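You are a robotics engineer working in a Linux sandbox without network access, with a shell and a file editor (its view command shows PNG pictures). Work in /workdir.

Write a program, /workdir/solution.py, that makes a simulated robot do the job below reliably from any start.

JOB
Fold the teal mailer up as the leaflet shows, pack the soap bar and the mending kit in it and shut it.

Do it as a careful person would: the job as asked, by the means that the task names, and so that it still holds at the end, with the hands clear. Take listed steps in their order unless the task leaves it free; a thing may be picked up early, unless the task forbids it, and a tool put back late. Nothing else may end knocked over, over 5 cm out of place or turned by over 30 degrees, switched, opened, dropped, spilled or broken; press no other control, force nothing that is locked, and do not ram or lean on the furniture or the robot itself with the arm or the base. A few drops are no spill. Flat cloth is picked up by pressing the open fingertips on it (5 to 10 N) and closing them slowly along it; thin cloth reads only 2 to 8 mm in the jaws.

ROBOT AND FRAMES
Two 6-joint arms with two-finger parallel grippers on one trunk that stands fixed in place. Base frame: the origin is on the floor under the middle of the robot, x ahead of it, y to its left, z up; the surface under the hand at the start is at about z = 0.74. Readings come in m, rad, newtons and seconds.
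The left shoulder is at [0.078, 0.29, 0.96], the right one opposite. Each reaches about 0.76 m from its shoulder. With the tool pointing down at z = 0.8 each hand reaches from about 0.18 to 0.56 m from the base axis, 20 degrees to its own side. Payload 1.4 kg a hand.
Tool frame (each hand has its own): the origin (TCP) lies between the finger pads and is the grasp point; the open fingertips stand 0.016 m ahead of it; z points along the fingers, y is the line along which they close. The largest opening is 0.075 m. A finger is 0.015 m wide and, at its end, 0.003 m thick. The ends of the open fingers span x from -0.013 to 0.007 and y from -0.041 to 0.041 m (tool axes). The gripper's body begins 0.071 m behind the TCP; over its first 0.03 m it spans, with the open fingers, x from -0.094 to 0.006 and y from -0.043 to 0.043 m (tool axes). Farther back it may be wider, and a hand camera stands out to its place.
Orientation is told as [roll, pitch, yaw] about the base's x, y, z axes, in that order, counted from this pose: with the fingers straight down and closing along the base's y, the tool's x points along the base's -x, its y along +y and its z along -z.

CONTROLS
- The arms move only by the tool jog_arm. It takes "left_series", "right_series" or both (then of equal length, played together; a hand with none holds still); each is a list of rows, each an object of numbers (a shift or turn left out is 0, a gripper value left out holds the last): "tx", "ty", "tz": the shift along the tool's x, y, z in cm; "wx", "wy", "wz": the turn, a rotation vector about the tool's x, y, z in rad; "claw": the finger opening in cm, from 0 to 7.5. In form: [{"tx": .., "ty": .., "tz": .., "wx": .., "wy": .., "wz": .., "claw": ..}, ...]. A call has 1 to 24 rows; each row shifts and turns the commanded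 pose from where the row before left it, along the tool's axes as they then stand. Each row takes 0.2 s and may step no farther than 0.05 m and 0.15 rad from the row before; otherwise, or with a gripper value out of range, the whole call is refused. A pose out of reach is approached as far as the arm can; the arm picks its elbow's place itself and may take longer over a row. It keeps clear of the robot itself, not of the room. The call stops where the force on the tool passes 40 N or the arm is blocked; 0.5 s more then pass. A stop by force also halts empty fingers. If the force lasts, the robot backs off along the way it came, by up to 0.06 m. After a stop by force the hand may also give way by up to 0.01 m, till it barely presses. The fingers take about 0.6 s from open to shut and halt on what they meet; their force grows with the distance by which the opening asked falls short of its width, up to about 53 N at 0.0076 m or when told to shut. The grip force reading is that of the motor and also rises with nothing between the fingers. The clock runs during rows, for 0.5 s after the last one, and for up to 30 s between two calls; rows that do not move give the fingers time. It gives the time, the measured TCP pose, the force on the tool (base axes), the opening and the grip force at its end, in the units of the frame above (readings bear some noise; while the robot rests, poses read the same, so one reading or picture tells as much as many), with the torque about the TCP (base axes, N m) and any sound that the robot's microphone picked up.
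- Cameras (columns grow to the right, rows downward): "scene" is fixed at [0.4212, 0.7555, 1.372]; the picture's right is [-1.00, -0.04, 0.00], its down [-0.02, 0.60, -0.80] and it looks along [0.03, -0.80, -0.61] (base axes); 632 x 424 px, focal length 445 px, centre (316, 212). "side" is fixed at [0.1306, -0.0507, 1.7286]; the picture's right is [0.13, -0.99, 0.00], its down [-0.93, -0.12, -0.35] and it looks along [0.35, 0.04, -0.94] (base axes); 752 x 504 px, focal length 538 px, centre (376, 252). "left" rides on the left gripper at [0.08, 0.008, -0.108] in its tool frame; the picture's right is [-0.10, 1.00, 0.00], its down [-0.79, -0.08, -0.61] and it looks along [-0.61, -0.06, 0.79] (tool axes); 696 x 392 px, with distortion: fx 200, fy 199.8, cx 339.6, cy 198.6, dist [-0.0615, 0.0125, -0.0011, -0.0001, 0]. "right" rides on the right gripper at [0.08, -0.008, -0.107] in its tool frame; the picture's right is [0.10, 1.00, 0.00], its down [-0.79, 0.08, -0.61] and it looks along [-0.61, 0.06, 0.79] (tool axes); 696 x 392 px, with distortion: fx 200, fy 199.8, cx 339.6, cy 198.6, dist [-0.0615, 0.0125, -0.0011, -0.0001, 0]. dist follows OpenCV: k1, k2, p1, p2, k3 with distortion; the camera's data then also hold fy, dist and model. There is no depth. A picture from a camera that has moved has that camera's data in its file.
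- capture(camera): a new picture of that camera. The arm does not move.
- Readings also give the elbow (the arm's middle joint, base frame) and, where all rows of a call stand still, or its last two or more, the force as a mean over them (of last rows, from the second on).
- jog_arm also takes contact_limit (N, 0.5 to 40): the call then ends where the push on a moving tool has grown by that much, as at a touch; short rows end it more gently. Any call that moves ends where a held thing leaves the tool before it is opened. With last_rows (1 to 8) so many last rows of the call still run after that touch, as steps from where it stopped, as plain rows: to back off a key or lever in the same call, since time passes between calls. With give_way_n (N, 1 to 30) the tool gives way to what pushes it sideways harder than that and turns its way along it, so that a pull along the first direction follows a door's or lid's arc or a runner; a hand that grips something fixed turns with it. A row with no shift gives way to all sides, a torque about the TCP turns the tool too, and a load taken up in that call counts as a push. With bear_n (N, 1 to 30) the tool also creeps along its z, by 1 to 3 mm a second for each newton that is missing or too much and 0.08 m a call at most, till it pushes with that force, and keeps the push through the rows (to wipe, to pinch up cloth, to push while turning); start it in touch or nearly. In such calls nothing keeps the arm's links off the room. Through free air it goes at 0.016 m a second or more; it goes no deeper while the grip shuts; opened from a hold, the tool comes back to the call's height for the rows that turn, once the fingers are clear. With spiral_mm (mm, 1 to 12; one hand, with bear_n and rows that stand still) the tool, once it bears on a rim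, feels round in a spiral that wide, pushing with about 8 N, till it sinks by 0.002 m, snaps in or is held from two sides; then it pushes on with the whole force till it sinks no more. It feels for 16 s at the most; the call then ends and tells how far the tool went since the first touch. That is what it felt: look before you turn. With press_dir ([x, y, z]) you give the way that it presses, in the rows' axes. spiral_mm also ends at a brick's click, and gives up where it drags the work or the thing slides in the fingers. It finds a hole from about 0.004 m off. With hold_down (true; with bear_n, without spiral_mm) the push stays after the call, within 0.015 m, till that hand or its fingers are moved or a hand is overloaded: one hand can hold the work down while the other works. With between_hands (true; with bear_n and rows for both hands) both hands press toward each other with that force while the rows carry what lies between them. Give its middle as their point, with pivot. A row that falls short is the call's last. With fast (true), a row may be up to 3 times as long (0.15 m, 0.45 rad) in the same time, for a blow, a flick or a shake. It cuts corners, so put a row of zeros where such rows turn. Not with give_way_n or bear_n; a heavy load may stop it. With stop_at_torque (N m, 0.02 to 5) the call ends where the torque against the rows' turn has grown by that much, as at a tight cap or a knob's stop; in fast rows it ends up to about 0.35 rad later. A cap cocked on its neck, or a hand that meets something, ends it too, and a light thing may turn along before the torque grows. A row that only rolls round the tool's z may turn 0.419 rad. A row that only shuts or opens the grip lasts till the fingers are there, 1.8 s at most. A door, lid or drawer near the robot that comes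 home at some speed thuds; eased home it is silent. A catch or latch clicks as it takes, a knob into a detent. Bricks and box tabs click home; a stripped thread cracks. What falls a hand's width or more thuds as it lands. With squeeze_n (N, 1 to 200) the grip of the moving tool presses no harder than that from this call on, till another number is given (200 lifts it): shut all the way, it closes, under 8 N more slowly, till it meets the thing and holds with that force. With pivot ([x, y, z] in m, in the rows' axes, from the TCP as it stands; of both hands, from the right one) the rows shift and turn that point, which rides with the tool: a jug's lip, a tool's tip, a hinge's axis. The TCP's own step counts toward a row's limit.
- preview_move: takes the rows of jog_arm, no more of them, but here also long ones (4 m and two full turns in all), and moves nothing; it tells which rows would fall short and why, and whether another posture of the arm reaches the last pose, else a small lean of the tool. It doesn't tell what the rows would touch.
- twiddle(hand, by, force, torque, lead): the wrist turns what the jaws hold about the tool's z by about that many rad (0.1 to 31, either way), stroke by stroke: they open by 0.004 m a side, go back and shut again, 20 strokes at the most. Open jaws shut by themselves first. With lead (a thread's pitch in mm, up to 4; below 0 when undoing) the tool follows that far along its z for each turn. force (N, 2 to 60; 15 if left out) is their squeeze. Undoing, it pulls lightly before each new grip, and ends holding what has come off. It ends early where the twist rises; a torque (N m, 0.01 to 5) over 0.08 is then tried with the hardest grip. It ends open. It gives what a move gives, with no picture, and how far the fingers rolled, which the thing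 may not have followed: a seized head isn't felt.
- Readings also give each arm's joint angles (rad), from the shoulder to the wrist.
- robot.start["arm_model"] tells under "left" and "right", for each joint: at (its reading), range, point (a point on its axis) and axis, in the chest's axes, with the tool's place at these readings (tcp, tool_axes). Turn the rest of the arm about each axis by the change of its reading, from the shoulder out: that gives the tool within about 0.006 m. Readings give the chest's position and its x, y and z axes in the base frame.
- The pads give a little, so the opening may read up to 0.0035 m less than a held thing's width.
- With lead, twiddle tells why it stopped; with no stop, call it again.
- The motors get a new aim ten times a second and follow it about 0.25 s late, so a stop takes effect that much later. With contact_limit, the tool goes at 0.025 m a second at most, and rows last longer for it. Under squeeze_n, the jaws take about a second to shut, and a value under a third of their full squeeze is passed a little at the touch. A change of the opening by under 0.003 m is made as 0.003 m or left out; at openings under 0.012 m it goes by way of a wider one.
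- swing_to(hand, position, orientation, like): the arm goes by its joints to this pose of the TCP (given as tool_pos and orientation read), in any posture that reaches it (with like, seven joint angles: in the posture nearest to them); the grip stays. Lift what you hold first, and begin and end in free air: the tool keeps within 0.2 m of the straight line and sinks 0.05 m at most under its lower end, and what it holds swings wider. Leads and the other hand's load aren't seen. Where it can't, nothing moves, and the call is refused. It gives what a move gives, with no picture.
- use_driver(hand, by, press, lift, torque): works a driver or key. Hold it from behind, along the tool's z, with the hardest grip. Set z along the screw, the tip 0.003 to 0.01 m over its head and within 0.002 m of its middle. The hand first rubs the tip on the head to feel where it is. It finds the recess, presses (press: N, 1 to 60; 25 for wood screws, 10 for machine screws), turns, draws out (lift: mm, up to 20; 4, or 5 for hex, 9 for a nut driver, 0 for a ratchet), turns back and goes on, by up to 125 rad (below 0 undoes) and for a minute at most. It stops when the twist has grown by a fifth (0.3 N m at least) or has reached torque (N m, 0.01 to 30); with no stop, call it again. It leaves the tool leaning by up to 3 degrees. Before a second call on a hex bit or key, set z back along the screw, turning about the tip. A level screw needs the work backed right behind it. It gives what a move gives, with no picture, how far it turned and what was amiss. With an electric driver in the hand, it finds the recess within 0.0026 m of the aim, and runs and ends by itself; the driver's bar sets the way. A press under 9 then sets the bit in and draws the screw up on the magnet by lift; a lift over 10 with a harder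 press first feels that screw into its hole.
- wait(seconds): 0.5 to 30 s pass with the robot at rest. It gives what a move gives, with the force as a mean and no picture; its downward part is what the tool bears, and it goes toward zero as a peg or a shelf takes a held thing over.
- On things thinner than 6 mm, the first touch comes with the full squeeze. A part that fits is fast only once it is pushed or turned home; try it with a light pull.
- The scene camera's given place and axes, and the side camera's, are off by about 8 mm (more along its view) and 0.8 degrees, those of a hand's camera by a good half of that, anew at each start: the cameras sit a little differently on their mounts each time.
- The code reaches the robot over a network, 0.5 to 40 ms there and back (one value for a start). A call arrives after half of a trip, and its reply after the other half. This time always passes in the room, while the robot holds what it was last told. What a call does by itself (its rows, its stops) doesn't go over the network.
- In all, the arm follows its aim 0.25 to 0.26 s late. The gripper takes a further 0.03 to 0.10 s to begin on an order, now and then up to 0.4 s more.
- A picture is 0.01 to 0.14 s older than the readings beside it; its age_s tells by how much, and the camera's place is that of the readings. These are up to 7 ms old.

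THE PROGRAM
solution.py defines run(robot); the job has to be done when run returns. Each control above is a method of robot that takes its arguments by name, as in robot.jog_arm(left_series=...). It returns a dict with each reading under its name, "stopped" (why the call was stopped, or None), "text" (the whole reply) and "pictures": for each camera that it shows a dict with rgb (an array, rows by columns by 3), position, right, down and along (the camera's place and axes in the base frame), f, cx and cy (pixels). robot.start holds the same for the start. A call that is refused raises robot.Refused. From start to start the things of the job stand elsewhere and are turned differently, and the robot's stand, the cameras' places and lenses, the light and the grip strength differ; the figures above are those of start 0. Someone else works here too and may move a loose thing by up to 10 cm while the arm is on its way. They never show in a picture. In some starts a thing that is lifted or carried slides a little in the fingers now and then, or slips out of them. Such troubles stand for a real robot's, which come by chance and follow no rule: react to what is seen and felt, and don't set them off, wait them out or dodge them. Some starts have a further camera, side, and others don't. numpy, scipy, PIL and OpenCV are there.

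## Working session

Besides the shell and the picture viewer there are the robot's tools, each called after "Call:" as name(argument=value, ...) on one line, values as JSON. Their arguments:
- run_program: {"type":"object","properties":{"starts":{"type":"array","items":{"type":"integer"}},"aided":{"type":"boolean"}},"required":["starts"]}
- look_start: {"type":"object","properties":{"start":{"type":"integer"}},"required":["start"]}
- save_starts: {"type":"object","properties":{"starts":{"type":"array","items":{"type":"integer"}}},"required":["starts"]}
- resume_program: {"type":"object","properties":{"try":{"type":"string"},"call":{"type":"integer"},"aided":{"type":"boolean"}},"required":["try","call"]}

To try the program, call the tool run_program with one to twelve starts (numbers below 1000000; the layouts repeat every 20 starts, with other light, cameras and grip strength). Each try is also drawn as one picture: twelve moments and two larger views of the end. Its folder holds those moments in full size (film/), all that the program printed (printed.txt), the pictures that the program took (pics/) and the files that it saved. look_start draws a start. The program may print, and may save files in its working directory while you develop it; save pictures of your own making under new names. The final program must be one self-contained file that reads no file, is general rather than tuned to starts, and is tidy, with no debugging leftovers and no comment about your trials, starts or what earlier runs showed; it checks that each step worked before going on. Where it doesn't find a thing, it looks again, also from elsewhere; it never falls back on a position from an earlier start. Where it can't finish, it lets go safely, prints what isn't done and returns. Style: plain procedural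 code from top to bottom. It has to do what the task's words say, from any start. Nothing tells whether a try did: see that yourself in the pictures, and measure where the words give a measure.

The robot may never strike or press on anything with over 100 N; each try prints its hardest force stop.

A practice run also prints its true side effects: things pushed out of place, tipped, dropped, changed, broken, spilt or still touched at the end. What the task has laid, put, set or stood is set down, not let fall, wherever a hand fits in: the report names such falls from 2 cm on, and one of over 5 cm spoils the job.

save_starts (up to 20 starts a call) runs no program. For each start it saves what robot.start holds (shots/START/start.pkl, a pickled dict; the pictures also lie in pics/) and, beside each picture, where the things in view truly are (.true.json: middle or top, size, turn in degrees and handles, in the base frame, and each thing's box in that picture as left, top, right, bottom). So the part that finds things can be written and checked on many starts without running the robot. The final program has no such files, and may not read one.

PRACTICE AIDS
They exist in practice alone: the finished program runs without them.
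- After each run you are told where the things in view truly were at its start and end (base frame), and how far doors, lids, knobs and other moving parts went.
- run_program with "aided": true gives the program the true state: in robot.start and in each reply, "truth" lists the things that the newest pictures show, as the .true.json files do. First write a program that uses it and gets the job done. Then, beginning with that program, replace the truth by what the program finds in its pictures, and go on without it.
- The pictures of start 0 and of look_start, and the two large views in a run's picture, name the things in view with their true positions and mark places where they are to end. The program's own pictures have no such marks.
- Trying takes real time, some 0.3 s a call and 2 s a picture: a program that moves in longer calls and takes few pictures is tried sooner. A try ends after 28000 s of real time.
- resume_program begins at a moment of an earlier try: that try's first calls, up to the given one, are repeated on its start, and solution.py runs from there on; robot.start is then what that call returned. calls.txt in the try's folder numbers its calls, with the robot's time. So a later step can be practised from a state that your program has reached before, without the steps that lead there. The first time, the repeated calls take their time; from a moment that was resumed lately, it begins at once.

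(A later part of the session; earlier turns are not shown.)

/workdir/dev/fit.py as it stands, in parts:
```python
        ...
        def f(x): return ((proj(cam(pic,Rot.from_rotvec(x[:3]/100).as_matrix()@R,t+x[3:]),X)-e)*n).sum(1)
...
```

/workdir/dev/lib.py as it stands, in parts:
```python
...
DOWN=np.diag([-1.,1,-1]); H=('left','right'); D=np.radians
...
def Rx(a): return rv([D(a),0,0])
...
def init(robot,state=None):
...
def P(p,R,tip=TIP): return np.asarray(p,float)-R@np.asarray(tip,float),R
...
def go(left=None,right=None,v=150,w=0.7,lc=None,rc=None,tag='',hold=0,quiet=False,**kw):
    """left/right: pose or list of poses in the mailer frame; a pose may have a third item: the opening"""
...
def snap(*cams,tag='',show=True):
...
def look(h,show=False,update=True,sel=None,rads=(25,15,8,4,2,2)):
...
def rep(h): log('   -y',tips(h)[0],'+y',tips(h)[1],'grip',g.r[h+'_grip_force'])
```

```bash
cd /workdir; ls; ls runs; cat dev/lib.py; cat solution.py
```

```text
dev
pics
runs
shots
solution.py
start0
v
002_start0
003_start0
004_start0
005_start0
006_start0
007_start0
008_start0
009_start0
010_start0
011_start0
import numpy as np, cv2, pickle, time, os
from scipy.spatial.transform import Rotation as Rot
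from kin import *
import fit as F
from util import proj
np.set_printoptions(suppress=True,linewidth=200,precision=1)
DOWN=np.diag([-1.,1,-1]); H=('left','right'); D=np.radians
class G: pass
g=G()
def log(*a):
    with open('log.txt','a') as f: print(*a,file=f)
def rv(v): return Rot.from_rotvec(v).as_matrix()
def vec(R): return Rot.from_matrix(R).as_rotvec()
def rz(a): return rv([0,0,a])
def Rx(a): return rv([D(a),0,0])
def Ry(a): return rv([0,D(a),0])
def Rz(a): return rv([0,0,D(a)])
def unit(v): v=np.asarray(v,float); return v/np.linalg.norm(v)
def meas(h,r=None):
    r=r or g.r
    return np.array(r[h+'_tool_pos']), Rot.from_euler('xyz',r[h+'_orientation']).as_matrix()@DOWN
def qmeas(h): return ik(g.A[h],*meas(h),np.array(g.r[h+'_joint angles'])[IDX])[0]
KEEP=('A','q','claw','r','truth','x','S','C','n','seen')
def init(robot,state=None):
    g.robot=robot; g.pics=[]
    if state:
        st=pickle.load(open(f'/workdir/runs/{state[0]}/state_{state[1]}.pkl','rb'))
        for k in KEEP: setattr(g,k,st[k])
        return
    g.r=robot.start; g.n=0; g.truth={}; note(g.r)
    g.A={h:arm(g.r,h) for h in H}; g.q={h:qmeas(h) for h in H}; g.claw={h:75 for h in H}
    t=g.truth['teal mailer']; g.x=np.zeros(37); g.x[:3]=t['centre'][0]*1000,t['centre'][1]*1000,t['yaw']+90
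    g.S=np.diag(np.r_[[1,1,.5],2*([1.2]*6+[5]*3+[.5]*3+[.8]*3+[1.]*2)]**2)
    g.C={}
    for h in H:
        p=g.r['pictures'][h]; tp,tR=meas(h); m=F.mount(p,tp,tR,g.r[h+'_opening'])
        g.C[h]=(m[0],m[1]+m[2])
def save():
    d={k:getattr(g,k) for k in KEEP}; d['r']={k:v for k,v in g.r.items() if k not in('pictures',)}
    pickle.dump(d,open(f'state_{g.n}.pkl','wb'))
def note(r):
    g.seen=set()
    for t in r.get('truth',[]) or []:
        n=t['name'].replace('teal mailer ',''); g.truth[n]=t; g.seen.add(n)
SH={'front wall':'F','back wall':'B','lid':'lid','tuck flap':'tuck'}
for s,S in (('left','L'),('right','R')):
    for a,b in (('outer wall','o'),('wall top','t'),('inner wall','i'),('front ear','fe'),('back ear','be'),('lid wing','w')): SH[s+' '+a]=S+b
def angles():
    s=' '.join(f"{SH[n]}={g.truth[n]['now']:.0f}" for n in SH if n in g.seen and abs(g.truth[n]['now'])>=1)
    if 'teal mailer' in g.seen:
        t=g.truth['teal mailer']; p=Rz(g.x[2]).T@(np.array(t['centre'])*1000-[g.x[0],g.x[1],740])
        s+=f" | b {p[0]:.0f},{p[1]:.0f},{p[2]:.0f} y{t['yaw']+90-g.x[2]:.0f} t{t['tilt']}"
    return s
def par(h,x=None):
    x=g.x if x is None else x
    return x[3:20] if h=='left' else x[20:37]
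def sag(h,q):
    p,R,J,pt,_=fk(g.A[h],q,True); c=p+R@[-0.04,0,-0.11]
    s=np.zeros(6)
    for i in (3,4): s[i]=0.75*J[3:,i]@np.cross(c-pt[i],[0,0,-8.8])
    return s
def q2M(h,q,x=None):
    x=g.x if x is None else x; y=par(h,x)
    p,R=fk(g.A[h],q+D(y[:6]+sag(h,q))); M=Rz(x[2])
    B=rv(D([y[15],y[16],0])); o=g.A[h]['pt'][0]*1000
    return M.T@(o+B@(p*1000-o)+y[6:9]-[x[0],x[1],740]),M.T@B@R
def M2q(h,pose,q0):
    y=par(h); M=Rz(g.x[2])
    B=rv(D([y[15],y[16],0])); o=g.A[h]['pt'][0]*1000
    q,e=ik(g.A[h],(o+B.T@(M@pose[0]+[g.x[0],g.x[1],740]-y[6:9]-o))/1000,B.T@M@pose[1],q0)
    return np.clip(q-D(y[:6]+sag(h,q)),g.A[h]['rng'][:,0]+0.01,g.A[h]['rng'][:,1]-0.01),e
def camM(h,q,x=None):
    p,R=q2M(h,q,x); y=par(h,x)
    return R@rv(D(y[9:12]))@g.C[h][0], p+R@(g.C[h][1]+y[12:15])
def now(h): return q2M(h,qmeas(h))
def cmd(h): return q2M(h,g.q[h])
def frame(z,y=None,x=None):
    z=unit(z)
    if y is not None: x=unit(np.cross(y,z)); y=np.cross(z,x)
    else: y=unit(np.cross(z,x)); x=np.cross(y,z)
    return np.stack([x,y,z],1)
TIP=(0,0,16)
def P(p,R,tip=TIP): return np.asarray(p,float)-R@np.asarray(tip,float),R
def at(pose,tip=TIP): return pose[0]+pose[1]@np.asarray(tip,float)
def call(name,**k):
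    r=getattr(g.robot,name)(**k); g.n+=1; note(r)
    if 'left_tool_pos' in r: g.r=r
    return r
def interp(a,b,t): return a[0]+(b[0]-a[0])*t, a[1]@rv(vec(a[1].T@b[1])*t)
def go(left=None,right=None,v=150,w=0.7,lc=None,rc=None,tag='',hold=0,quiet=False,**kw):
    """left/right: pose or list of poses in the mailer frame; a pose may have a third item: the opening"""
    paths={h:([p] if isinstance(p,tuple) else list(p)) for h,p in zip(H,(left,right)) if p is not None}
    for h,c in zip(H,(lc,rc)):
        if c is not None:
            g.claw[h]=c
            if h not in paths: paths[h]=[cmd(h)]
    n=max(len(p) for p in paths.values())
    for h in paths: paths[h]=paths[h]+[paths[h][-1]]*(n-len(paths[h]))
    seq={h:[] for h in paths}; cur={h:cmd(h) for h in paths}; q=dict(g.q); worst=0
    for i in range(n):
        k=1
        for h in paths:
            a,b=cur[h],paths[h][i]
            k=max(k,np.linalg.norm(b[0]-a[0])/min(v*0.2,46),np.linalg.norm(vec(a[1].T@b[1]))/min(w*0.2,0.14))
        k=int(np.ceil(k-1e-6))
        for h in paths:
            b=paths[h][i]; c0=g.claw[h]; c1=b[2] if len(b)>2 else c0
            for j in range(k):
                q[h],e=M2q(h,interp(cur[h],b,(j+1)/k),q[h]); worst=max(worst,e); seq[h].append((q[h],c0+(c1-c0)*(j+1)/k))
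            cur[h]=b; g.claw[h]=c1
    if worst>0.002: log('UNREACHABLE',worst)
    for h in seq: seq[h]+=[seq[h][-1]]*hold
    N=len(next(iter(seq.values())))
    for s in range(0,N,24):
        args={}; old=dict(g.q)
        for h in seq:
            rows=[]; a=fk(g.A[h],g.q[h])
            for qq,c in seq[h][s:s+24]:
                b=fk(g.A[h],qq); t=a[1].T@(b[0]-a[0])*100; w_=vec(a[1].T@b[1])
                row=dict(tx=t[0],ty=t[1],tz=t[2],wx=w_[0],wy=w_[1],wz=w_[2],claw=c/10)
                rows.append({k:float(x) for k,x in row.items()}); a=b; g.q[h]=qq
            args[h+'_series']=rows
        r=call('jog_arm',**args,**kw)
        extra=[l for l in r['text'].split('\n') if not l.startswith(('time','left_','right_','chest','left joints','right joints','stops so'))]
        if r['stopped'] or any('short' in l or 'reach' in l for l in extra):
            for h in seq:
                m=meas(h); pts=[fk(g.A[h],x) for x in [old[h]]+[x[0] for x in seq[h][s:s+24]]]
                c=[interp(a,b,t) for a,b in zip(pts,pts[1:]) for t in np.linspace(0,1,40)]
                g.q[h]=ik(g.A[h],*min(c,key=lambda p:np.linalg.norm(p[0]-m[0])+0.05*np.linalg.norm(vec(p[1].T@m[1]))),qmeas(h))[0]
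        if not quiet or extra: report(tag,list(seq),extra)
        save()
        if r['stopped']: break
    return r
def report(tag='',hands=H,extra=()):
    s=f"#{g.n} {tag}"
    for h in hands:
        p=at(now(h)); e=p-at(cmd(h)); Fo=Rz(g.x[2]).T@g.r[h+'_wrist_force']
        s+=f" {h[0].upper()}{p} e{np.round(e).astype(int)} F{np.round(Fo).astype(int)} o{g.r[h+'_opening']*1000:.1f}"
    log(' '.join((s+' | '+angles()).split()),*[e[:110] for e in extra])
def snap(*cams,tag='',show=True):
    for c in cams:
        r=call('capture',camera=c); p=r['pictures'][c]
        pickle.dump(dict(pic=p,cam=c,r={k:v for k,v in g.r.items() if k not in('pictures','text')},truth=r.get('truth'),tag=tag),open(f'pic_{g.n:03d}.pkl','wb'))
        im=p['rgb']
        if c not in H:
            q=proj(p,(np.array([g.x[0],g.x[1],780])+Rz(g.x[2])@[40,0,0])/1000); x=int(np.clip(q[0]-170,0,im.shape[1]-340)); y=int(np.clip(q[1]-110,0,im.shape[0]-200))
            im=im[y:y+200,x:x+340]
        else: im=im[:320,70:620]
        if show: g.pics.append((c,f'{g.n} {tag}',im))
    if show: log(f'#{g.n} snap',*cams,tag,angles()); montage()
    save(); return p
def montage(cols=3):
    w,h=510,300; ims=[]
    for c,t,im in g.pics:
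        im=cv2.resize(im,(w,h),interpolation=cv2.INTER_CUBIC).copy(); cv2.putText(im,c+' '+t,(4,18),0,0.6,(255,255,0),2); ims.append(im)
    for k in range(0,len(ims),12):
        a=ims[k:k+12]
        while len(a)%cols: a.append(0*ims[0])
        cv2.imwrite(f'/workdir/v/m{k//12}.png',np.vstack([np.hstack(a[i:i+cols]) for i in range(0,len(a),cols)])[...,::-1])
PN=F.samples(F.half)
def look(h,show=False,update=True,sel=None,rads=(25,15,8,4,2,2)):
    p=snap(h,show=show); q=qmeas(h); R0,t0=camM(h,q)
    Pp,Nn=PN
    if sel is not None: k=sel(Pp); Pp,Nn=Pp[k],Nn[k]
    R,t,n,m=F.fit(p,R0,t0,Pp,Nn,rads)
    y=par(h); Rt=R@(rv(D(y[9:12]))@g.C[h][0]).T; pose=(t-Rt@(g.C[h][1]+y[12:15]),Rt)
    def res(x):
        Rc,tc=camM(h,q,x); a=Rc.T@(at(q2M(h,q,x))-tc)
        return np.r_[t+R@a-(tc+Rc@a),np.degrees(vec(R@Rc.T))]
    e=res(g.x); log(f'#{g.n} look {h} n={n} m={m:.2f} err',e)
    a=at(pose)-t; B=np.zeros((6,6)); B[:3,:3]=np.cross(np.eye(3),a).T/100; B[:3,3:]=np.eye(3); B[3:,:3]=np.eye(3)*0.573; Cv=B@F.fit.cov@B.T
    if update and m<0.3:
        x0=g.x.copy(); x=x0.copy()
        for _ in range(2):
            e=res(x); J=np.stack([(e-res(x+d*0.01))/0.01 for d in np.eye(37)],1)
            K=g.S@J.T@np.linalg.inv(J@g.S@J.T+np.diag([.4,.4,.2,.02,.02,.02])+Cv); x=x0+K@(e+J@(x-x0))
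        g.S=g.S-K@J@g.S; g.x=x; save()
    return pose
def shift(pose,d): return (pose[0]+np.asarray(d,float),pose[1])
def turn(pose,c,R): c=np.asarray(c,float); return (c+R@(pose[0]-c),R@pose[1])
def settle(h,pose,n=2,tol=0.7,tip=TIP,**k):
    go(**{h:pose},**k)
    for _ in range(n):
        a=now(h); e=at(pose,tip)-at(a,tip); dR=pose[1]@a[1].T
        if np.abs(e).max()<tol: break
        c=cmd(h); go(**{h:P(at(c,tip)+e,dR@c[1],tip)},hold=1,quiet=True)
def calibrate():
    for a,b,ya,t in ((-40,190,-20,10),(50,140,70,-20),(-10,120,0,-30),(20,170,-50,0)):
        go(left=P([a,b,90],Rx(t)@Rz(-ya)@DOWN),right=P([a,-b,90],Rx(-t)@Rz(ya)@DOWN),hold=2,quiet=True)
        look('left'); look('right')

def tips(h):
    p=now(h); o=g.r[h+'_opening']*500+2
    return at(p,(0,-o,16)),at(p,(0,o,16))
def rep(h): log('   -y',tips(h)[0],'+y',tips(h)[1],'grip',g.r[h+'_grip_force'])
import sys; sys.path.insert(0,'/workdir/dev')
from lib import *
def run(robot):
    init(robot,('009_start0',27))
    h='right'
    c=cmd(h); piv=at(c,(0,-38,16)); c0=turn(c,piv,Ry(-12))
    go(rc=75,hold=1); go(right=c0,w=0.3); rep(h)
    go(right=c0,hold=10)
    for top in (20,32):
        go(rc=55,hold=5,squeeze_n=9); rep(h)
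        for a in np.arange(8,top+1,4 if top<25 else 8):
            go(right=turn(c0,piv,Ry(a)),w=0.2); rep(h)
        snap(h)
        go(rc=75,hold=1); go(right=c0,w=0.3); rep(h)
    snap('scene')
```

```bash
cd /workdir; cat dev/fit.py dev/kin.py dev/util.py dev/l.sh; cat shots/0/pics/000_scene.true.json | head -150
```

```text
import numpy as np, cv2
from scipy.spatial.transform import Rotation as Rot
from scipy.ndimage import map_coordinates
from scipy.optimize import least_squares
from util import proj
TH=3.0
half=[(-117,0),(-117,109),(-101,135),(-58,135),(-58,88),(-54,88),(-54,154),(-49,154),(-49,220),(49,220),(49,154),(54,154),(54,88),(58,88),(58,135),(101,135),(115,109),(115,85),(120,77),(123,94),(138,112),(166,131),(198,131),(216,77),(222,77),(222,72),(262,72),(274,66),(279,54),(279,0)]
def samples(half,step=4):
    P=[];N=[]
    for a,b in zip(half,half[1:]):
        a=np.array(a,float);b=np.array(b,float);L=np.linalg.norm(b-a)
        if L<9: continue
        d=(b-a)/L;n=np.array([-d[1],d[0]])
        for t in np.linspace(3,L-3,max(2,int(L/step))):
            p=a+d*t
            for s in (1,-1): P.append([p[0],s*p[1],0]);N.append([n[0],s*n[1],0])
    return np.array(P),np.array(N)
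def cam(pic,R,t):
    q=dict(pic); q['position']=t; q['right'],q['down'],q['along']=R.T; return q
def camM(pic,c,Rm):
    R=np.stack([pic['right'],pic['down'],pic['along']],1); R=Rot.from_matrix(R).as_matrix()
    return Rm.T@R, Rm.T@(pic['position']-c)*1000
def edges(pic,R,t,P,N,rad):
    img=pic['rgb'].astype(float); c=cam(pic,R,t)
    X=P.copy(); X[:,2]=np.where(((t-P)*N).sum(1)>0,0,TH)
    D=(X-t)@R; vis=(D[:,2]>20)&(np.hypot(D[:,0],D[:,1])<2.1*D[:,2])
    q=proj(c,X); tg=proj(c,X+np.cross(N,[0,0,1]))-q; n=np.stack([-tg[:,1],tg[:,0]],1); n/=np.linalg.norm(n,axis=1)[:,None]
    n*=np.sign(((proj(c,X+N)-q)*n).sum(1))[:,None]
    s=np.arange(-rad-4,rad+4.01,0.5); pts=q[:,None]+s[None,:,None]*n[:,None]
    vis&=(pts[...,0].min(1)>0)&(pts[...,1].min(1)>0)&(pts[...,0].max(1)<img.shape[1]-1)&(pts[...,1].max(1)<img.shape[0]-1)
    v=np.stack([map_coordinates(img[...,k],[pts[...,1],pts[...,0]],order=1,mode='nearest') for k in range(3)],-1)
    teal=(v[...,1]-v[...,0])/(v[...,1]+v[...,0]+10); warm=(v[...,0]-v[...,2])/(v[...,0]+v[...,2]+10)
    gr=v[:,9:-7,0]-v[:,7:-9,0]
    ok=(teal[:,:-16]>0.12)&(warm[:,16:]>0.08)&(v[:,16:,0]>70)
    sc=np.where(ok,gr,0); j=sc.argmax(1); i=np.arange(len(j)); vis&=sc[i,j]>12
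    w=np.stack([np.maximum(gr[i,np.clip(j+k,0,gr.shape[1]-1)],0) for k in range(-2,3)],1); off=(w*np.arange(-2,3)).sum(1)/(w.sum(1)+1e-9)
    e=q+n*(s[8:-8][j]+0.5*off)[:,None]
    return X[vis],e[vis],n[vis],vis
def fit(pic,R,t,P,N,rads=(25,15,8,4,2,2)):
    for rad in rads:
        X,e,n,vis=edges(pic,R,t,P,N,rad)
        if len(X)<20: fit.cov=np.eye(6)*1e4; return R,t,0,9
        def f(x): return ((proj(cam(pic,Rot.from_rotvec(x[:3]/100).as_matrix()@R,t+x[3:]),X)-e)*n).sum(1)
        r=least_squares(f,np.zeros(6),loss='cauchy',f_scale=max(0.4,rad/6))
        R=Rot.from_rotvec(r.x[:3]/100).as_matrix()@R; t=t+r.x[3:]
    fit.cov=np.linalg.inv(r.jac.T@r.jac+1e-6*np.eye(6))*0.8**2
    return R,t,len(X),np.median(abs(r.fun))
half=[(-116.5,10),(-116.5,85),(-114,86),(-113.5,110),(-99,135),(-61,135),(-58,132),(-58,88),(-55.5,88),(-55.5,152.5),(-51.5,153),(-48.5,220),(48.5,220),(51.5,153),(55.5,152.5),(55.5,88),(58,88),(58,132),(61,135),(99,135),(113.5,110),(114,86),(120,79),(124.5,95),(132,105),(143,115),(164,131),(197,131),(215.5,78),(222,78),(222,72.5),(259,72.5),(273,67),(279,53),(279,0)]
def find_tip(rgb,q):
    x0,y0=int(q[0])-20,int(q[1])-14
    a=cv2.resize(rgb[y0:y0+48,x0:x0+40].astype(np.float32),None,fx=4,fy=4,interpolation=cv2.INTER_LINEAR)
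    f=a.max(-1)+1.5*(a.max(-1)-a.min(-1))
    lv=np.percentile(f[120:],20)
    n,lab,st,_=cv2.connectedComponentsWithStats((f<lv+55).astype(np.uint8))
    k=np.bincount(lab[-1])[1:].argmax()+1; top=st[k,1]
    if top<2 or top>120: return None
    xs=np.nonzero(lab[top+8]==k)[0]
    if not 10<xs.max()-xs.min()<34: return None
    return np.array([x0+(xs.mean()+0.5)/4-0.5,y0+top/4-0.5])
def mount(pic,tp,tR,opening,x=5.3):
    Rc=Rot.from_matrix(tR.T@np.stack([pic['right'],pic['down'],pic['along']],1)).as_matrix(); tc=tR.T@(pic['position']-tp)*1000
    X=np.array([[x,s*(opening*500+2.4),16] for s in(-1,1)])
    q=[find_tip(pic['rgb'],a) for a in proj(cam(pic,Rc,tc),X)]
    if any(a is None for a in q): return None
    r=least_squares(lambda d:(proj(cam(pic,Rc,tc+d),X)-q).ravel(),np.zeros(3))
    return Rc,tc,r.x,r.fun
import numpy as np
from scipy.spatial.transform import Rotation as Rot
IDX=[0,1,3,4,5,6]
def rod(a,t):
    K=np.array([[0,-a[2],a[1]],[a[2],0,-a[0]],[-a[1],a[0],0]]); return np.eye(3)+np.sin(t)*K+(1-np.cos(t))*K@K
def arm(st,h):
    m=st['arm_model'][h]; C=np.array(st['chest position'])
    ax=np.array(m['axis'])[IDX]; ax/=np.linalg.norm(ax,axis=1)[:,None]
    return dict(at=np.array(m['at'])[IDX],pt=np.array(m['point'])[IDX]+C,ax=ax,p=np.array(m['tcp'])+C,R=Rot.from_matrix(np.array(m['tool_axes']).T).as_matrix(),rng=np.array(m['range'])[IDX])
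def fk(A,q,full=False):
    R=np.eye(3);t=np.zeros(3);ax=[];pt=[];fr=[]
    for i in range(6):
        ax.append(R@A['ax'][i]);pt.append(R@A['pt'][i]+t)
        Q=rod(A['ax'][i],q[i]-A['at'][i]); t=t+R@(A['pt'][i]-Q@A['pt'][i]); R=R@Q; fr.append((R,t))
    p=R@A['p']+t; Rt=R@A['R']
    if not full: return p,Rt
    ax=np.array(ax);pt=np.array(pt)
    return p,Rt,np.vstack([np.cross(ax,p-pt).T,ax.T]),pt,fr
def ik(A,p,R,q=None,it=40):
    q=np.array(A['at'] if q is None else q,float)
    for _ in range(it):
        a,B,J,_,_=fk(A,q,True); e=np.r_[p-a,Rot.from_matrix(R@B.T).as_rotvec()]
        if abs(e).max()<1e-5: break
        d=np.linalg.solve(J.T@J+1e-4*np.eye(6),J.T@e); q=np.clip(q+d*min(1,0.4/abs(d).max()),A['rng'][:,0],A['rng'][:,1])
    return q,np.linalg.norm(e[:3])+0.2*np.linalg.norm(e[3:])
import json,glob,pickle,numpy as np,cv2
def truth(s):
    T={}
    for f in glob.glob(f'/workdir/shots/{s}/pics/*.true.json'):
        for t in json.load(open(f))['things']: T[t['name']]=t
    return T
def start(s): return pickle.load(open(f'/workdir/shots/{s}/start.pkl','rb'))
def proj(p,P):
    d=np.asarray(P)-p['position']
    x=d@p['right'];y=d@p['down'];z=d@p['along']
    x=x/z;y=y/z
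    if 'dist' in p:
        k1,k2,p1,p2,k3=p['dist'];r2=x*x+y*y;g=1+k1*r2+k2*r2*r2+k3*r2**3
        x,y=x*g+2*p1*x*y+p2*(r2+2*x*x),y*g+p1*(r2+2*y*y)+2*p2*x*y
    return np.stack([p['f']*x+p['cx'],p.get('fy',p['f'])*y+p['cy']],-1)
def mframe(T):
    c=np.array(T['teal mailer']['centre'])
    a=np.radians(T['teal mailer']['yaw']+90)
    if 'teal mailer left inner wall' in T and 'teal mailer right inner wall' in T:
        d=np.array(T['teal mailer left inner wall']['handles'][0])-T['teal mailer right inner wall']['handles'][0]
        a=np.arctan2(d[1],d[0])-np.pi/2
    return c,a
def rect(p,c,a,z=0.7425,res=0.0005,u=(-0.16,0.32),v=(-0.26,0.26)):
    U,V=np.meshgrid(np.arange(u[1],u[0],-res),np.arange(v[1],v[0],-res),indexing='ij')
    P=np.stack([c[0]+U*np.cos(a)-V*np.sin(a),c[1]+U*np.sin(a)+V*np.cos(a),0*U+z],-1)
    q=proj(p,P).astype(np.float32)
    return cv2.remap(p['rgb'],q[...,0],q[...,1],cv2.INTER_CUBIC)
#!/bin/bash
d=$(ls -d /workdir/runs/*/ | sort | tail -1); echo $d; cat $d/log.txt | cut -c1-${1:-260}
{"time_s": 0.0, "things": [{"name": "teal mailer", "centre": [0.369, -0.019, 0.741], "size": [0.176, 0.108, 0.003], "yaw": -100.0, "tilt": 0, "foot_top_z": [0.74, 0.743], "box": [319, 199, 380, 255]}, {"name": "soap bar", "centre": [0.449, 0.33, 0.749], "size": [0.085, 0.05, 0.019], "yaw": 41.0, "tilt": 0, "foot_top_z": [0.74, 0.759], "box": [280, 332, 339, 386]}, {"name": "teal mailer inside", "top": [0.373, -0.02, 0.743], "size": [0.132, 0.081], "yaw": -100.0}, {"name": "mending kit", "centre": [0.491, -0.334, 0.749], "size": [0.078, 0.048, 0.018], "yaw": -180.0, "tilt": 0, "foot_top_z": [0.74, 0.758], "box": [289, 144, 318, 158]}, {"name": "teal mailer right outer wall", "centre": [0.347, -0.137, 0.741], "moves": "turns", "axis": [-0.98, 0.18, 0.0], "pivot": [0.353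, -0.106, 0.741], "now": -0.0, "shut_open": [90.0, 0.0], "box": [335, 185, 383, 205]}, {"name": "teal mailer right front ear", "centre": [0.266, -0.111, 0.741], "handles": [[0.267, -0.129, 0.741]], "moves": "turns", "axis": [-0.98, 0.18, 0.0], "pivot": [0.269, -0.087, 0.741], "now": -0.0, "shut_open": [90.0, 0.0], "box": [381, 194, 406, 209]}, {"name": "teal mailer right wall top", "centre": [0.341, -0.171, 0.741], "moves": "turns", "axis": [-0.98, 0.18, 0.0], "pivot": [0.341, -0.168, 0.741], "now": 0.0, "shut_open": [90.0, 0.0], "box": [340, 184, 381, 190]}, {"name": "teal mailer right inner wall", "centre": [0.335, -0.205, 0.741], "handles": [[0.33, -0.228, 0.741]], "moves": "turns", "axis": [-0.98, 0.18, 0.0], "pivot": [0.34, -0.175, 0.741], "now": 0.0, "shut_open": [90.0, 0.0], "box": [341, 171, 382, 188]}, {"name": "teal mailer left front ear", "centre": [0.306, 0.103, 0.741], "handles": [[0.313, 0.12, 0.741]], "moves": "turns", "axis": [0.98, -0.18, 0.0], "pivot": [0.299, 0.08, 0.741], "now": -0.0, "shut_open": [90.0, 0.0], "box": [371, 254, 401, 275]}, {"name": "teal mailer right back ear", "centre": [0.432, -0.141, 0.741], "handles": [[0.425, -0.159, 0.741]], "moves": "turns", "axis": [-0.98, 0.18, 0.0], "pivot": [0.438, -0.118, 0.741], "now": 0.0, "shut_open": [90.0, 0.0], "box": [310, 186, 336, 200]}, {"name": "teal mailer front wall", "centre": [0.285, -0.004, 0.741], "moves": "turns", "axis": [0.18, 0.98, 0.0], "pivot": [0.316, -0.009, 0.741], "now": 0.0, "shut_open": [90.0, 0.0], "box": [372, 206, 407, 259]}, {"name": "teal mailer left wall top", "centre": [0.397, 0.133, 0.741], "moves": "turns", "axis": [0.98, -0.18, 0.0], "pivot": [0.396, 0.13, 0.741], "now": 0.0, "shut_open": [90.0, 0.0], "box": [314, 269, 366, 278]}, {"name": "teal mailer left outer wall",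 "centre": [0.391, 0.099, 0.741], "moves": "turns", "axis": [0.98, -0.18, 0.0], "pivot": [0.385, 0.068, 0.741], "now": -0.0, "shut_open": [90.0, 0.0], "box": [313, 247, 372, 277]}, {"name": "teal mailer left inner wall", "centre": [0.403, 0.167, 0.741], "handles": [[0.407, 0.19, 0.741]], "moves": "turns", "axis": [0.98, -0.18, 0.0], "pivot": [0.398, 0.136, 0.741], "now": 0.0, "shut_open": [90.0, 0.0], "box": [309, 271, 366, 303]}, {"name": "teal mailer back wall", "centre": [0.453, -0.035, 0.741], "moves": "turns", "axis": [-0.18, -0.98, 0.0], "pivot": [0.422, -0.029, 0.741], "now": -0.0, "shut_open": [90.0, 0.0], "box": [291, 197, 334, 247]}, {"name": "teal mailer right lid wing", "centre": [0.518, -0.148, 0.741], "handles": [[0.524, -0.173, 0.741]], "moves": "turns", "axis": [-0.98, 0.18, 0.0], "pivot": [0.52, -0.125, 0.741], "now": 0.0, "shut_open": [90.0, 0.0], "box": [269, 182, 307, 198]}]}
```

View /workdir/start0/pics/000_scene.png

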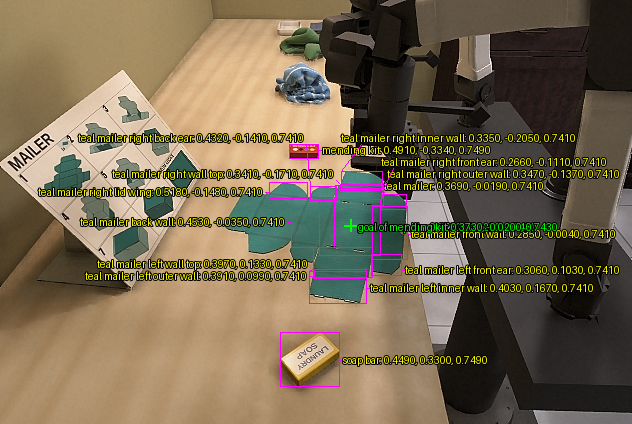

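```bash
cd /workdir; cat runs/008_start0/log.txt | cut -c1-200; echo; cat runs/009_start0/log.txt | cut -c1-200; ls runs/008_start0; cat runs/008_start0/calls.txt | cut -c1-120 | head -40
```

```text
#2 look left n=185 m=0.09 err [-1.4 -3.1 -0.  -0.1 -1.2 -1.4]
#3 look right n=153 m=0.08 err [ 2.5 -2.5  0.3 -2.1 -0.7  2.4]
#5 look left n=272 m=0.09 err [ 2.1  2.  -0.6  0.  -1.7  0.2]
#6 look right n=257 m=0.06 err [ 0.5 -0.5 -0.4  0.4 -0.4 -0.1]
#8 look left n=298 m=0.08 err [ 0.8  0.2 -0.4 -0.  -0.3 -0. ]
#9 look right n=292 m=0.11 err [-0.3  1.1 -0.4  0.   0.   0.1]
#11 look left n=199 m=0.05 err [0.5 1.9 0.8 0.1 0.  0.3]
#12 look right n=193 m=0.06 err [ 0.2 -0.5  1.1 -0.1  0.2 -0.2]
#13 L[ 0.5 248.5 114.3] e[ 0 -2 -6] F[ 1 -1 -1] o75.0 R[ -2.7 -102.6 62.1] e[-3 -3 2] F[-1 -3 1] o75.0 | | b -0,-0,1 y1 t0
#14 R[-85.8 -37. 16.8] e[1 3 5] F[0 0 2] o75.0 | | b -0,-0,1 y1 t0
   -y [-46.4 -40.   10.9] +y [-125.4  -40.5   10.8] grip 0.1
#17 snap right   | b -0,-0,1 y1 t0
#17 look right n=84 m=0.11 err [ 4.2 -4.2 -1.1 -0.3 -0.4 -0.2]
[-42.2 -44.3  10.1] [-121.2  -44.5    9.4]
#18 R[-82. -42.1 0.1] e[ 3 4 15] F[0 0 9] o75.0 | | b -0,0,1 y1 t0
   -y [-42.6 -41.9   1.6] +y [-121.5  -42.4   -1.4] grip 0.0
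#19 R[-81.5 -43. 0.1] e[ 3 4 14] F[-1 -1 8] o75.0 | | b -0,0,1 y1 t0
   -y [-42.  -42.8   1.4] +y [-120.9  -43.3   -1.2] grip 0.0
#20 R[-81.4 -43.2 0. ] e[ 4 3 14] F[-2 -2 7] o75.0 | | b -0,0,1 y1 t0
   -y [-41.9 -42.9   1.3] +y [-120.8  -43.4   -1.2] grip 0.1
#21 R[-81.3 -43.2 0.2] e[ 4 3 13] F[-3 -2 6] o75.0 | | b -0,0,1 y1 t0
   -y [-41.9 -43.    1.3] +y [-120.8  -43.4   -0.8] grip 0.0
#22 snap right   | b -0,0,1 y1 t0
#22 look right n=70 m=0.10 err [-0.5  0.5 -0.1 -0.  -0.6  0.1]
[-42.4 -42.5   1.6] [-121.3  -43.    -1.3]
#23 R[-80.4 -43.3 0.3] e[ 2 3 13] F[-3 -2 7] o72.5 | | b -0,0,1 y1 t0
   -y [-42.2 -43.    1.3] +y [-118.7  -43.7   -0.6] grip 3.2
#24 snap right   | b -0,0,1 y1 t0
#25 R[-80.3 -43.1 4.3] e[ 3 4 14] F[-4 -3 7] o72.5 | F=6 | b -0,0,1 y1 t0
   -y [-42.2 -42.7   1.4] +y [-118.5  -43.5    7.1] grip 2.0
#26 snap right  F=6 | b -0,0,1 y1 t0
#27 R[-74.4 -41.6 5.2] e[11 5 11] F[0 0 4] o29.7 | | b -10,0,2 y-0 t0
   -y [-57.8 -41.3   2.3] +y [-91.  -41.9   8.2] grip 0.1
#28 snap right   | b -10,0,2 y-0 t0
#29 R[-74.6 -41.7 7.8] e[11 5 9] F[ 1 -1 3] o29.4 | | b -10,0,2 y-0 t0
   -y [-58.7 -41.4   2.8] +y [-90.6 -42.   12.7] grip 0.2
#30 snap right   | b -10,0,2 y-0 t0
#31 snap scene   | b -10,0,2 y-0 t0

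#23 R[-81.5 -43.1 -0.6] e[ 3 4 23] F[-5 -3 13] o74.7 | | b -0,0,1 y1 t0
   -y [-42.1 -42.9   0.4] +y [-120.8  -43.3   -1.5] grip 0.1
#24 R[-80.6 -43.2 -0.5] e[ 2 4 23] F[-4 -2 13] o72.0 | | b -0,0,1 y1 t0
   -y [-42.6 -42.9   0.4] +y [-118.6  -43.5   -1.5] grip 12.0
#25 R[-80.7 -42.9 1.9] e[ 2 4 22] F[-5 -1 13] o71.3 | F=5 | b -0,0,1 y1 t0
   -y [-43.1 -42.7   0.4] +y [-118.3  -43.2    3.4] grip 7.8
#26 R[-80.3 -43.1 4.9] e[ 2 4 23] F[-4 -3 12] o71.3 | F=10 | b -0,0,1 y1 t0
   -y [-42.9 -42.8   0.7] +y [-117.8  -43.3    9.1] grip 6.9
#27 R[-79.7 -42.7 7.7] e[ 2 4 23] F[-3 -2 12] o70.8 | F=14 | b -0,0,1 y1 t0
   -y [-42.9 -42.4   0.9] +y [-116.5  -43.    14.4] grip 6.2
#28 snap right  F=14 | b -0,0,1 y1 t0
#29 R[-76.6 -41.5 8.6] e[ 4 5 21] F[-1 1 10] o53.4 | F=2 | b -0,0,2 y1 t0
   -y [-48.9 -41.2   1.2] +y [-104.3  -41.8   16.1] grip 0.1
#30 snap right  F=2 | b -0,0,2 y1 t0
#31 R[-73.6 -40.7 8.6] e[ 6 6 17] F[1 0 5] o31.3 | F=2 | b -5,0,2 y-0 t0
   -y [-57.1 -40.5   2.5] +y [-90.1 -41.   14.8] grip 0.0
#32 snap right  F=2 | b -5,0,2 y-0 t0
#33 R[-72.3 -41. 10.5] e[ 5 6 16] F[-1 -2 7] o31.3 | F=2 | b -5,0,2 y-0 t0
   -y [-56.5 -40.7   2.6] +y [-88.1 -41.2  18.4] grip 0.1
#34 snap right  F=2 | b -5,0,2 y-0 t0
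#35 snap scene  F=2 | b -5,0,2 y-0 t0
calls.txt
film
film.png
log.txt
pic_002.pkl
pic_003.pkl
pic_005.pkl
pic_006.pkl
pic_008.pkl
pic_009.pkl
pic_011.pkl
pic_012.pkl
pic_017.pkl
pic_022.pkl
pic_024.pkl
pic_026.pkl
pic_028.pkl
pic_030.pkl
pic_031.pkl
pics
printed.txt
solution.py
state_1.pkl
state_10.pkl
state_11.pkl
state_12.pkl
state_13.pkl
state_14.pkl
state_15.pkl
state_16.pkl
state_17.pkl
state_18.pkl
state_19.pkl
state_2.pkl
state_20.pkl
state_21.pkl
state_22.pkl
state_23.pkl
state_24.pkl
state_25.pkl
state_26.pkl
state_27.pkl
state_28.pkl
state_29.pkl
state_3.pkl
state_30.pkl
state_31.pkl
state_4.pkl
state_5.pkl
state_6.pkl
state_7.pkl
state_8.pkl
state_9.pkl
1 2.0 s jog_arm
2 2.1 s capture
3 2.3 s capture
4 5.8 s jog_arm
5 5.9 s capture
6 6.0 s capture
7 9.0 s jog_arm
8 9.0 s capture
9 9.2 s capture
10 11.9 s jog_arm
11 12.0 s capture
12 12.2 s capture
13 15.7 s jog_arm
14 17.3 s jog_arm
15 18.2 s jog_arm
16 19.2 s jog_arm
17 19.2 s capture
18 20.8 s jog_arm
19 21.7 s jog_arm
20 22.7 s jog_arm
21 23.6 s jog_arm
22 23.7 s capture
23 26.1 s jog_arm
24 26.2 s capture
25 27.6 s jog_arm
26 27.6 s capture
27 30.5 s jog_arm
28 30.6 s capture
29 32.2 s jog_arm
30 32.2 s capture
31 32.3 s capture
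```

View /workdir/v/m0.png

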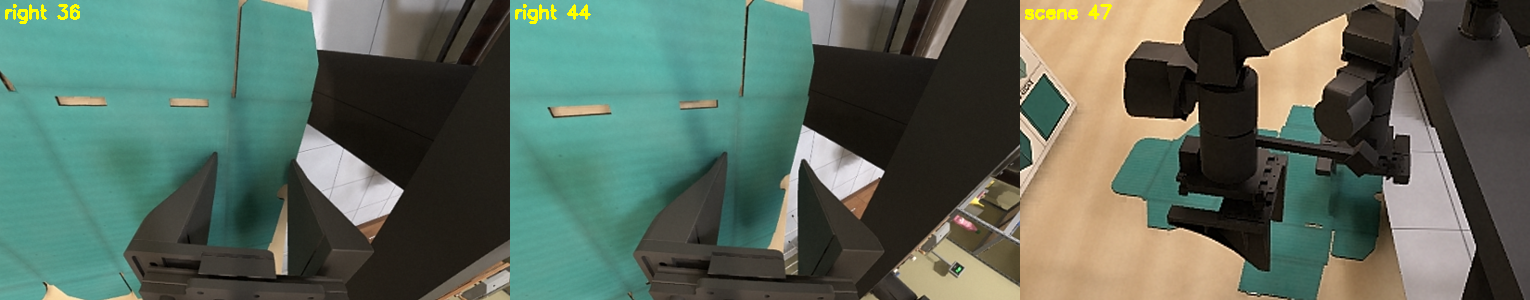

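```bash
cd /workdir; cat > solution.py <<'E'
import sys; sys.path.insert(0,'/workdir/dev')
from lib import *
def both(f,**k): return go(left=f(1),right=f(-1),**k)
def run(robot):
    init(robot,('008_start0',12))
    def pose(s,v,z,t=8,u=0,o=75):
        R=Rx(-s*t)@DOWN
        return P([u,s*v,z],R,(0,s*o/2,16))
    both(lambda s:pose(s,228,40),hold=2)
    look('left'); look('right')
    both(lambda s:pose(s,228,12),hold=2)
    look('left',True); look('right',True)
    both(lambda s:pose(s,228,-10),hold=2,v=50); rep('left'); rep('right')
    both(lambda s:pose(s,205,-10),hold=2,v=50); rep('left'); rep('right')
    snap('left','right')
    both(lambda s:pose(s,205,10),v=50); rep('left'); rep('right')
    both(lambda s:pose(s,200,30),v=50); rep('left'); rep('right')
    snap('left','scene')
    both(lambda s:pose(s,185,50),v=50); rep('left'); rep('right')
    snap('left','scene')
    both(lambda s:pose(s,150,55),v=50); rep('left'); rep('right')
    snap('left','scene')
E
```

```text
(no output)
```

Call:
resume_program(try="008_start0", call=12, aided=true)

```text
start 0: the program ran to its end; ended at 25 s after 20 calls; force stops 0; side effects: mailer right inner is still touched; mailer left inner is still touched; picture: runs/012_start0/film.png
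truly, at the start (base frame, m): teal mailer middle [0.369, -0.019, 0.741], turned -100.0 degrees; soap bar middle [0.449, 0.33, 0.749], turned 41.0 degrees; teal mailer inside top [0.373, -0.02, 0.743], turned -100.0 degrees; mending kit middle [0.491, -0.334, 0.749], turned -180.0 degrees; teal mailer right outer wall middle [0.347, -0.137, 0.741], turned to -0.0 degrees (shut 90.0, open 0.0); teal mailer right front ear middle [0.266, -0.111, 0.741], turned to -0.0 degrees (shut 90.0, open 0.0); teal mailer right wall top middle [0.341, -0.171, 0.741], turned to 0.0 degrees (shut 90.0, open 0.0); teal mailer right inner wall middle [0.335, -0.205, 0.741], turned to 0.0 degrees (shut 90.0, open 0.0); teal mailer left front ear middle [0.306, 0.103, 0.741], turned to -0.0 degrees (shut 90.0, open 0.0); teal mailer right back ear middle [0.432, -0.141, 0.741], turned to 0.0 degrees (shut 90.0, open 0.0); teal mailer front wall middle [0.285, -0.004, 0.741], turned to 0.0 degrees (shut 90.0, open 0.0); teal mailer left wall top middle [0.397, 0.133, 0.741], turned to 0.0 degrees (shut 90.0, open 0.0); teal mailer left outer wall middle [0.391, 0.099, 0.741], turned to -0.0 degrees (shut 90.0, open 0.0); teal mailer left inner wall middle [0.403, 0.167, 0.741], turned to 0.0 degrees (shut 90.0, open 0.0); teal mailer back wall middle [0.453, -0.035, 0.741], turned to -0.0 degrees (shut 90.0, open 0.0); teal mailer right lid wing middle [0.518, -0.148, 0.741], turned to 0.0 degrees (shut 90.0, open 0.0)
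truly, at the end (base frame, m): teal mailer middle [0.361, -0.02, 0.741], turned -100.0 degrees; soap bar middle [0.449, 0.33, 0.749], turned 41.0 degrees; teal mailer inside top [0.365, -0.021, 0.743], turned -100.0 degrees; mending kit middle [0.491, -0.334, 0.749], turned -180.0 degrees; teal mailer left inner wall middle [0.391, 0.149, 0.772], turned to 36.7 degrees (shut 90.0, open 0.0); teal mailer right inner wall middle [0.331, -0.185, 0.775], turned to 33.9 degrees (shut 90.0, open 0.0); teal mailer left wall top middle [0.388, 0.132, 0.743], turned to 25.5 degrees (shut 90.0, open 0.0); teal mailer right wall top middle [0.333, -0.172, 0.744], turned to 36.2 degrees (shut 90.0, open 0.0); teal mailer left outer wall middle [0.382, 0.098, 0.741], turned to -0.1 degrees (shut 90.0, open 0.0); teal mailer right outer wall middle [0.339, -0.138, 0.741], turned to -0.1 degrees (shut 90.0, open 0.0); teal mailer left back ear middle [0.463, 0.072, 0.742], turned to 0.0 degrees (shut 90.0, open 0.0); teal mailer right back ear middle [0.424, -0.142, 0.742], turned to 0.0 degrees (shut 90.0, open 0.0); teal mailer right front ear middle [0.259, -0.112, 0.742], turned to -0.0 degrees (shut 90.0, open 0.0); teal mailer left front ear middle [0.297, 0.102, 0.742], turned to 0.0 degrees (shut 90.0, open 0.0); teal mailer front wall middle [0.277, -0.005, 0.742], turned to 0.1 degrees (shut 90.0, open 0.0); teal mailer back wall middle [0.445, -0.035, 0.741], turned to 0.0 degrees (shut 90.0, open 0.0)
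truly, parts that move: teal mailer right outer wall turns from 90 (shut) to 0 (open) degrees: -0 at the start, -0.1 to 9.3 on the way, -0.1 at the end; teal mailer right front ear turns from 90 (shut) to 0 (open) degrees: -0 at the start, -0 to -0 on the way, -0 at the end; teal mailer right wall top turns from 90 (shut) to 0 (open) degrees: 0 at the start, 0 to 36.2 on the way, 36.2 at the end; teal mailer right inner wall turns from 90 (shut) to 0 (open) degrees: 0 at the start, 0 to 33.9 on the way, 33.9 at the end; teal mailer left front ear turns from 90 (shut) to 0 (open) degrees: -0 at the start, -0 to -0 on the way, 0 at the end; teal mailer right back ear turns from 90 (shut) to 0 (open) degrees: 0 at the start, 0 to 0 on the way, 0 at the end; teal mailer front wall turns from 90 (shut) to 0 (open) degrees: 0 at the start, 0 to 0.1 on the way, 0.1 at the end; teal mailer left wall top turns from 90 (shut) to 0 (open) degrees: 0 at the start, 0 to 25.9 on the way, 25.5 at the end
```

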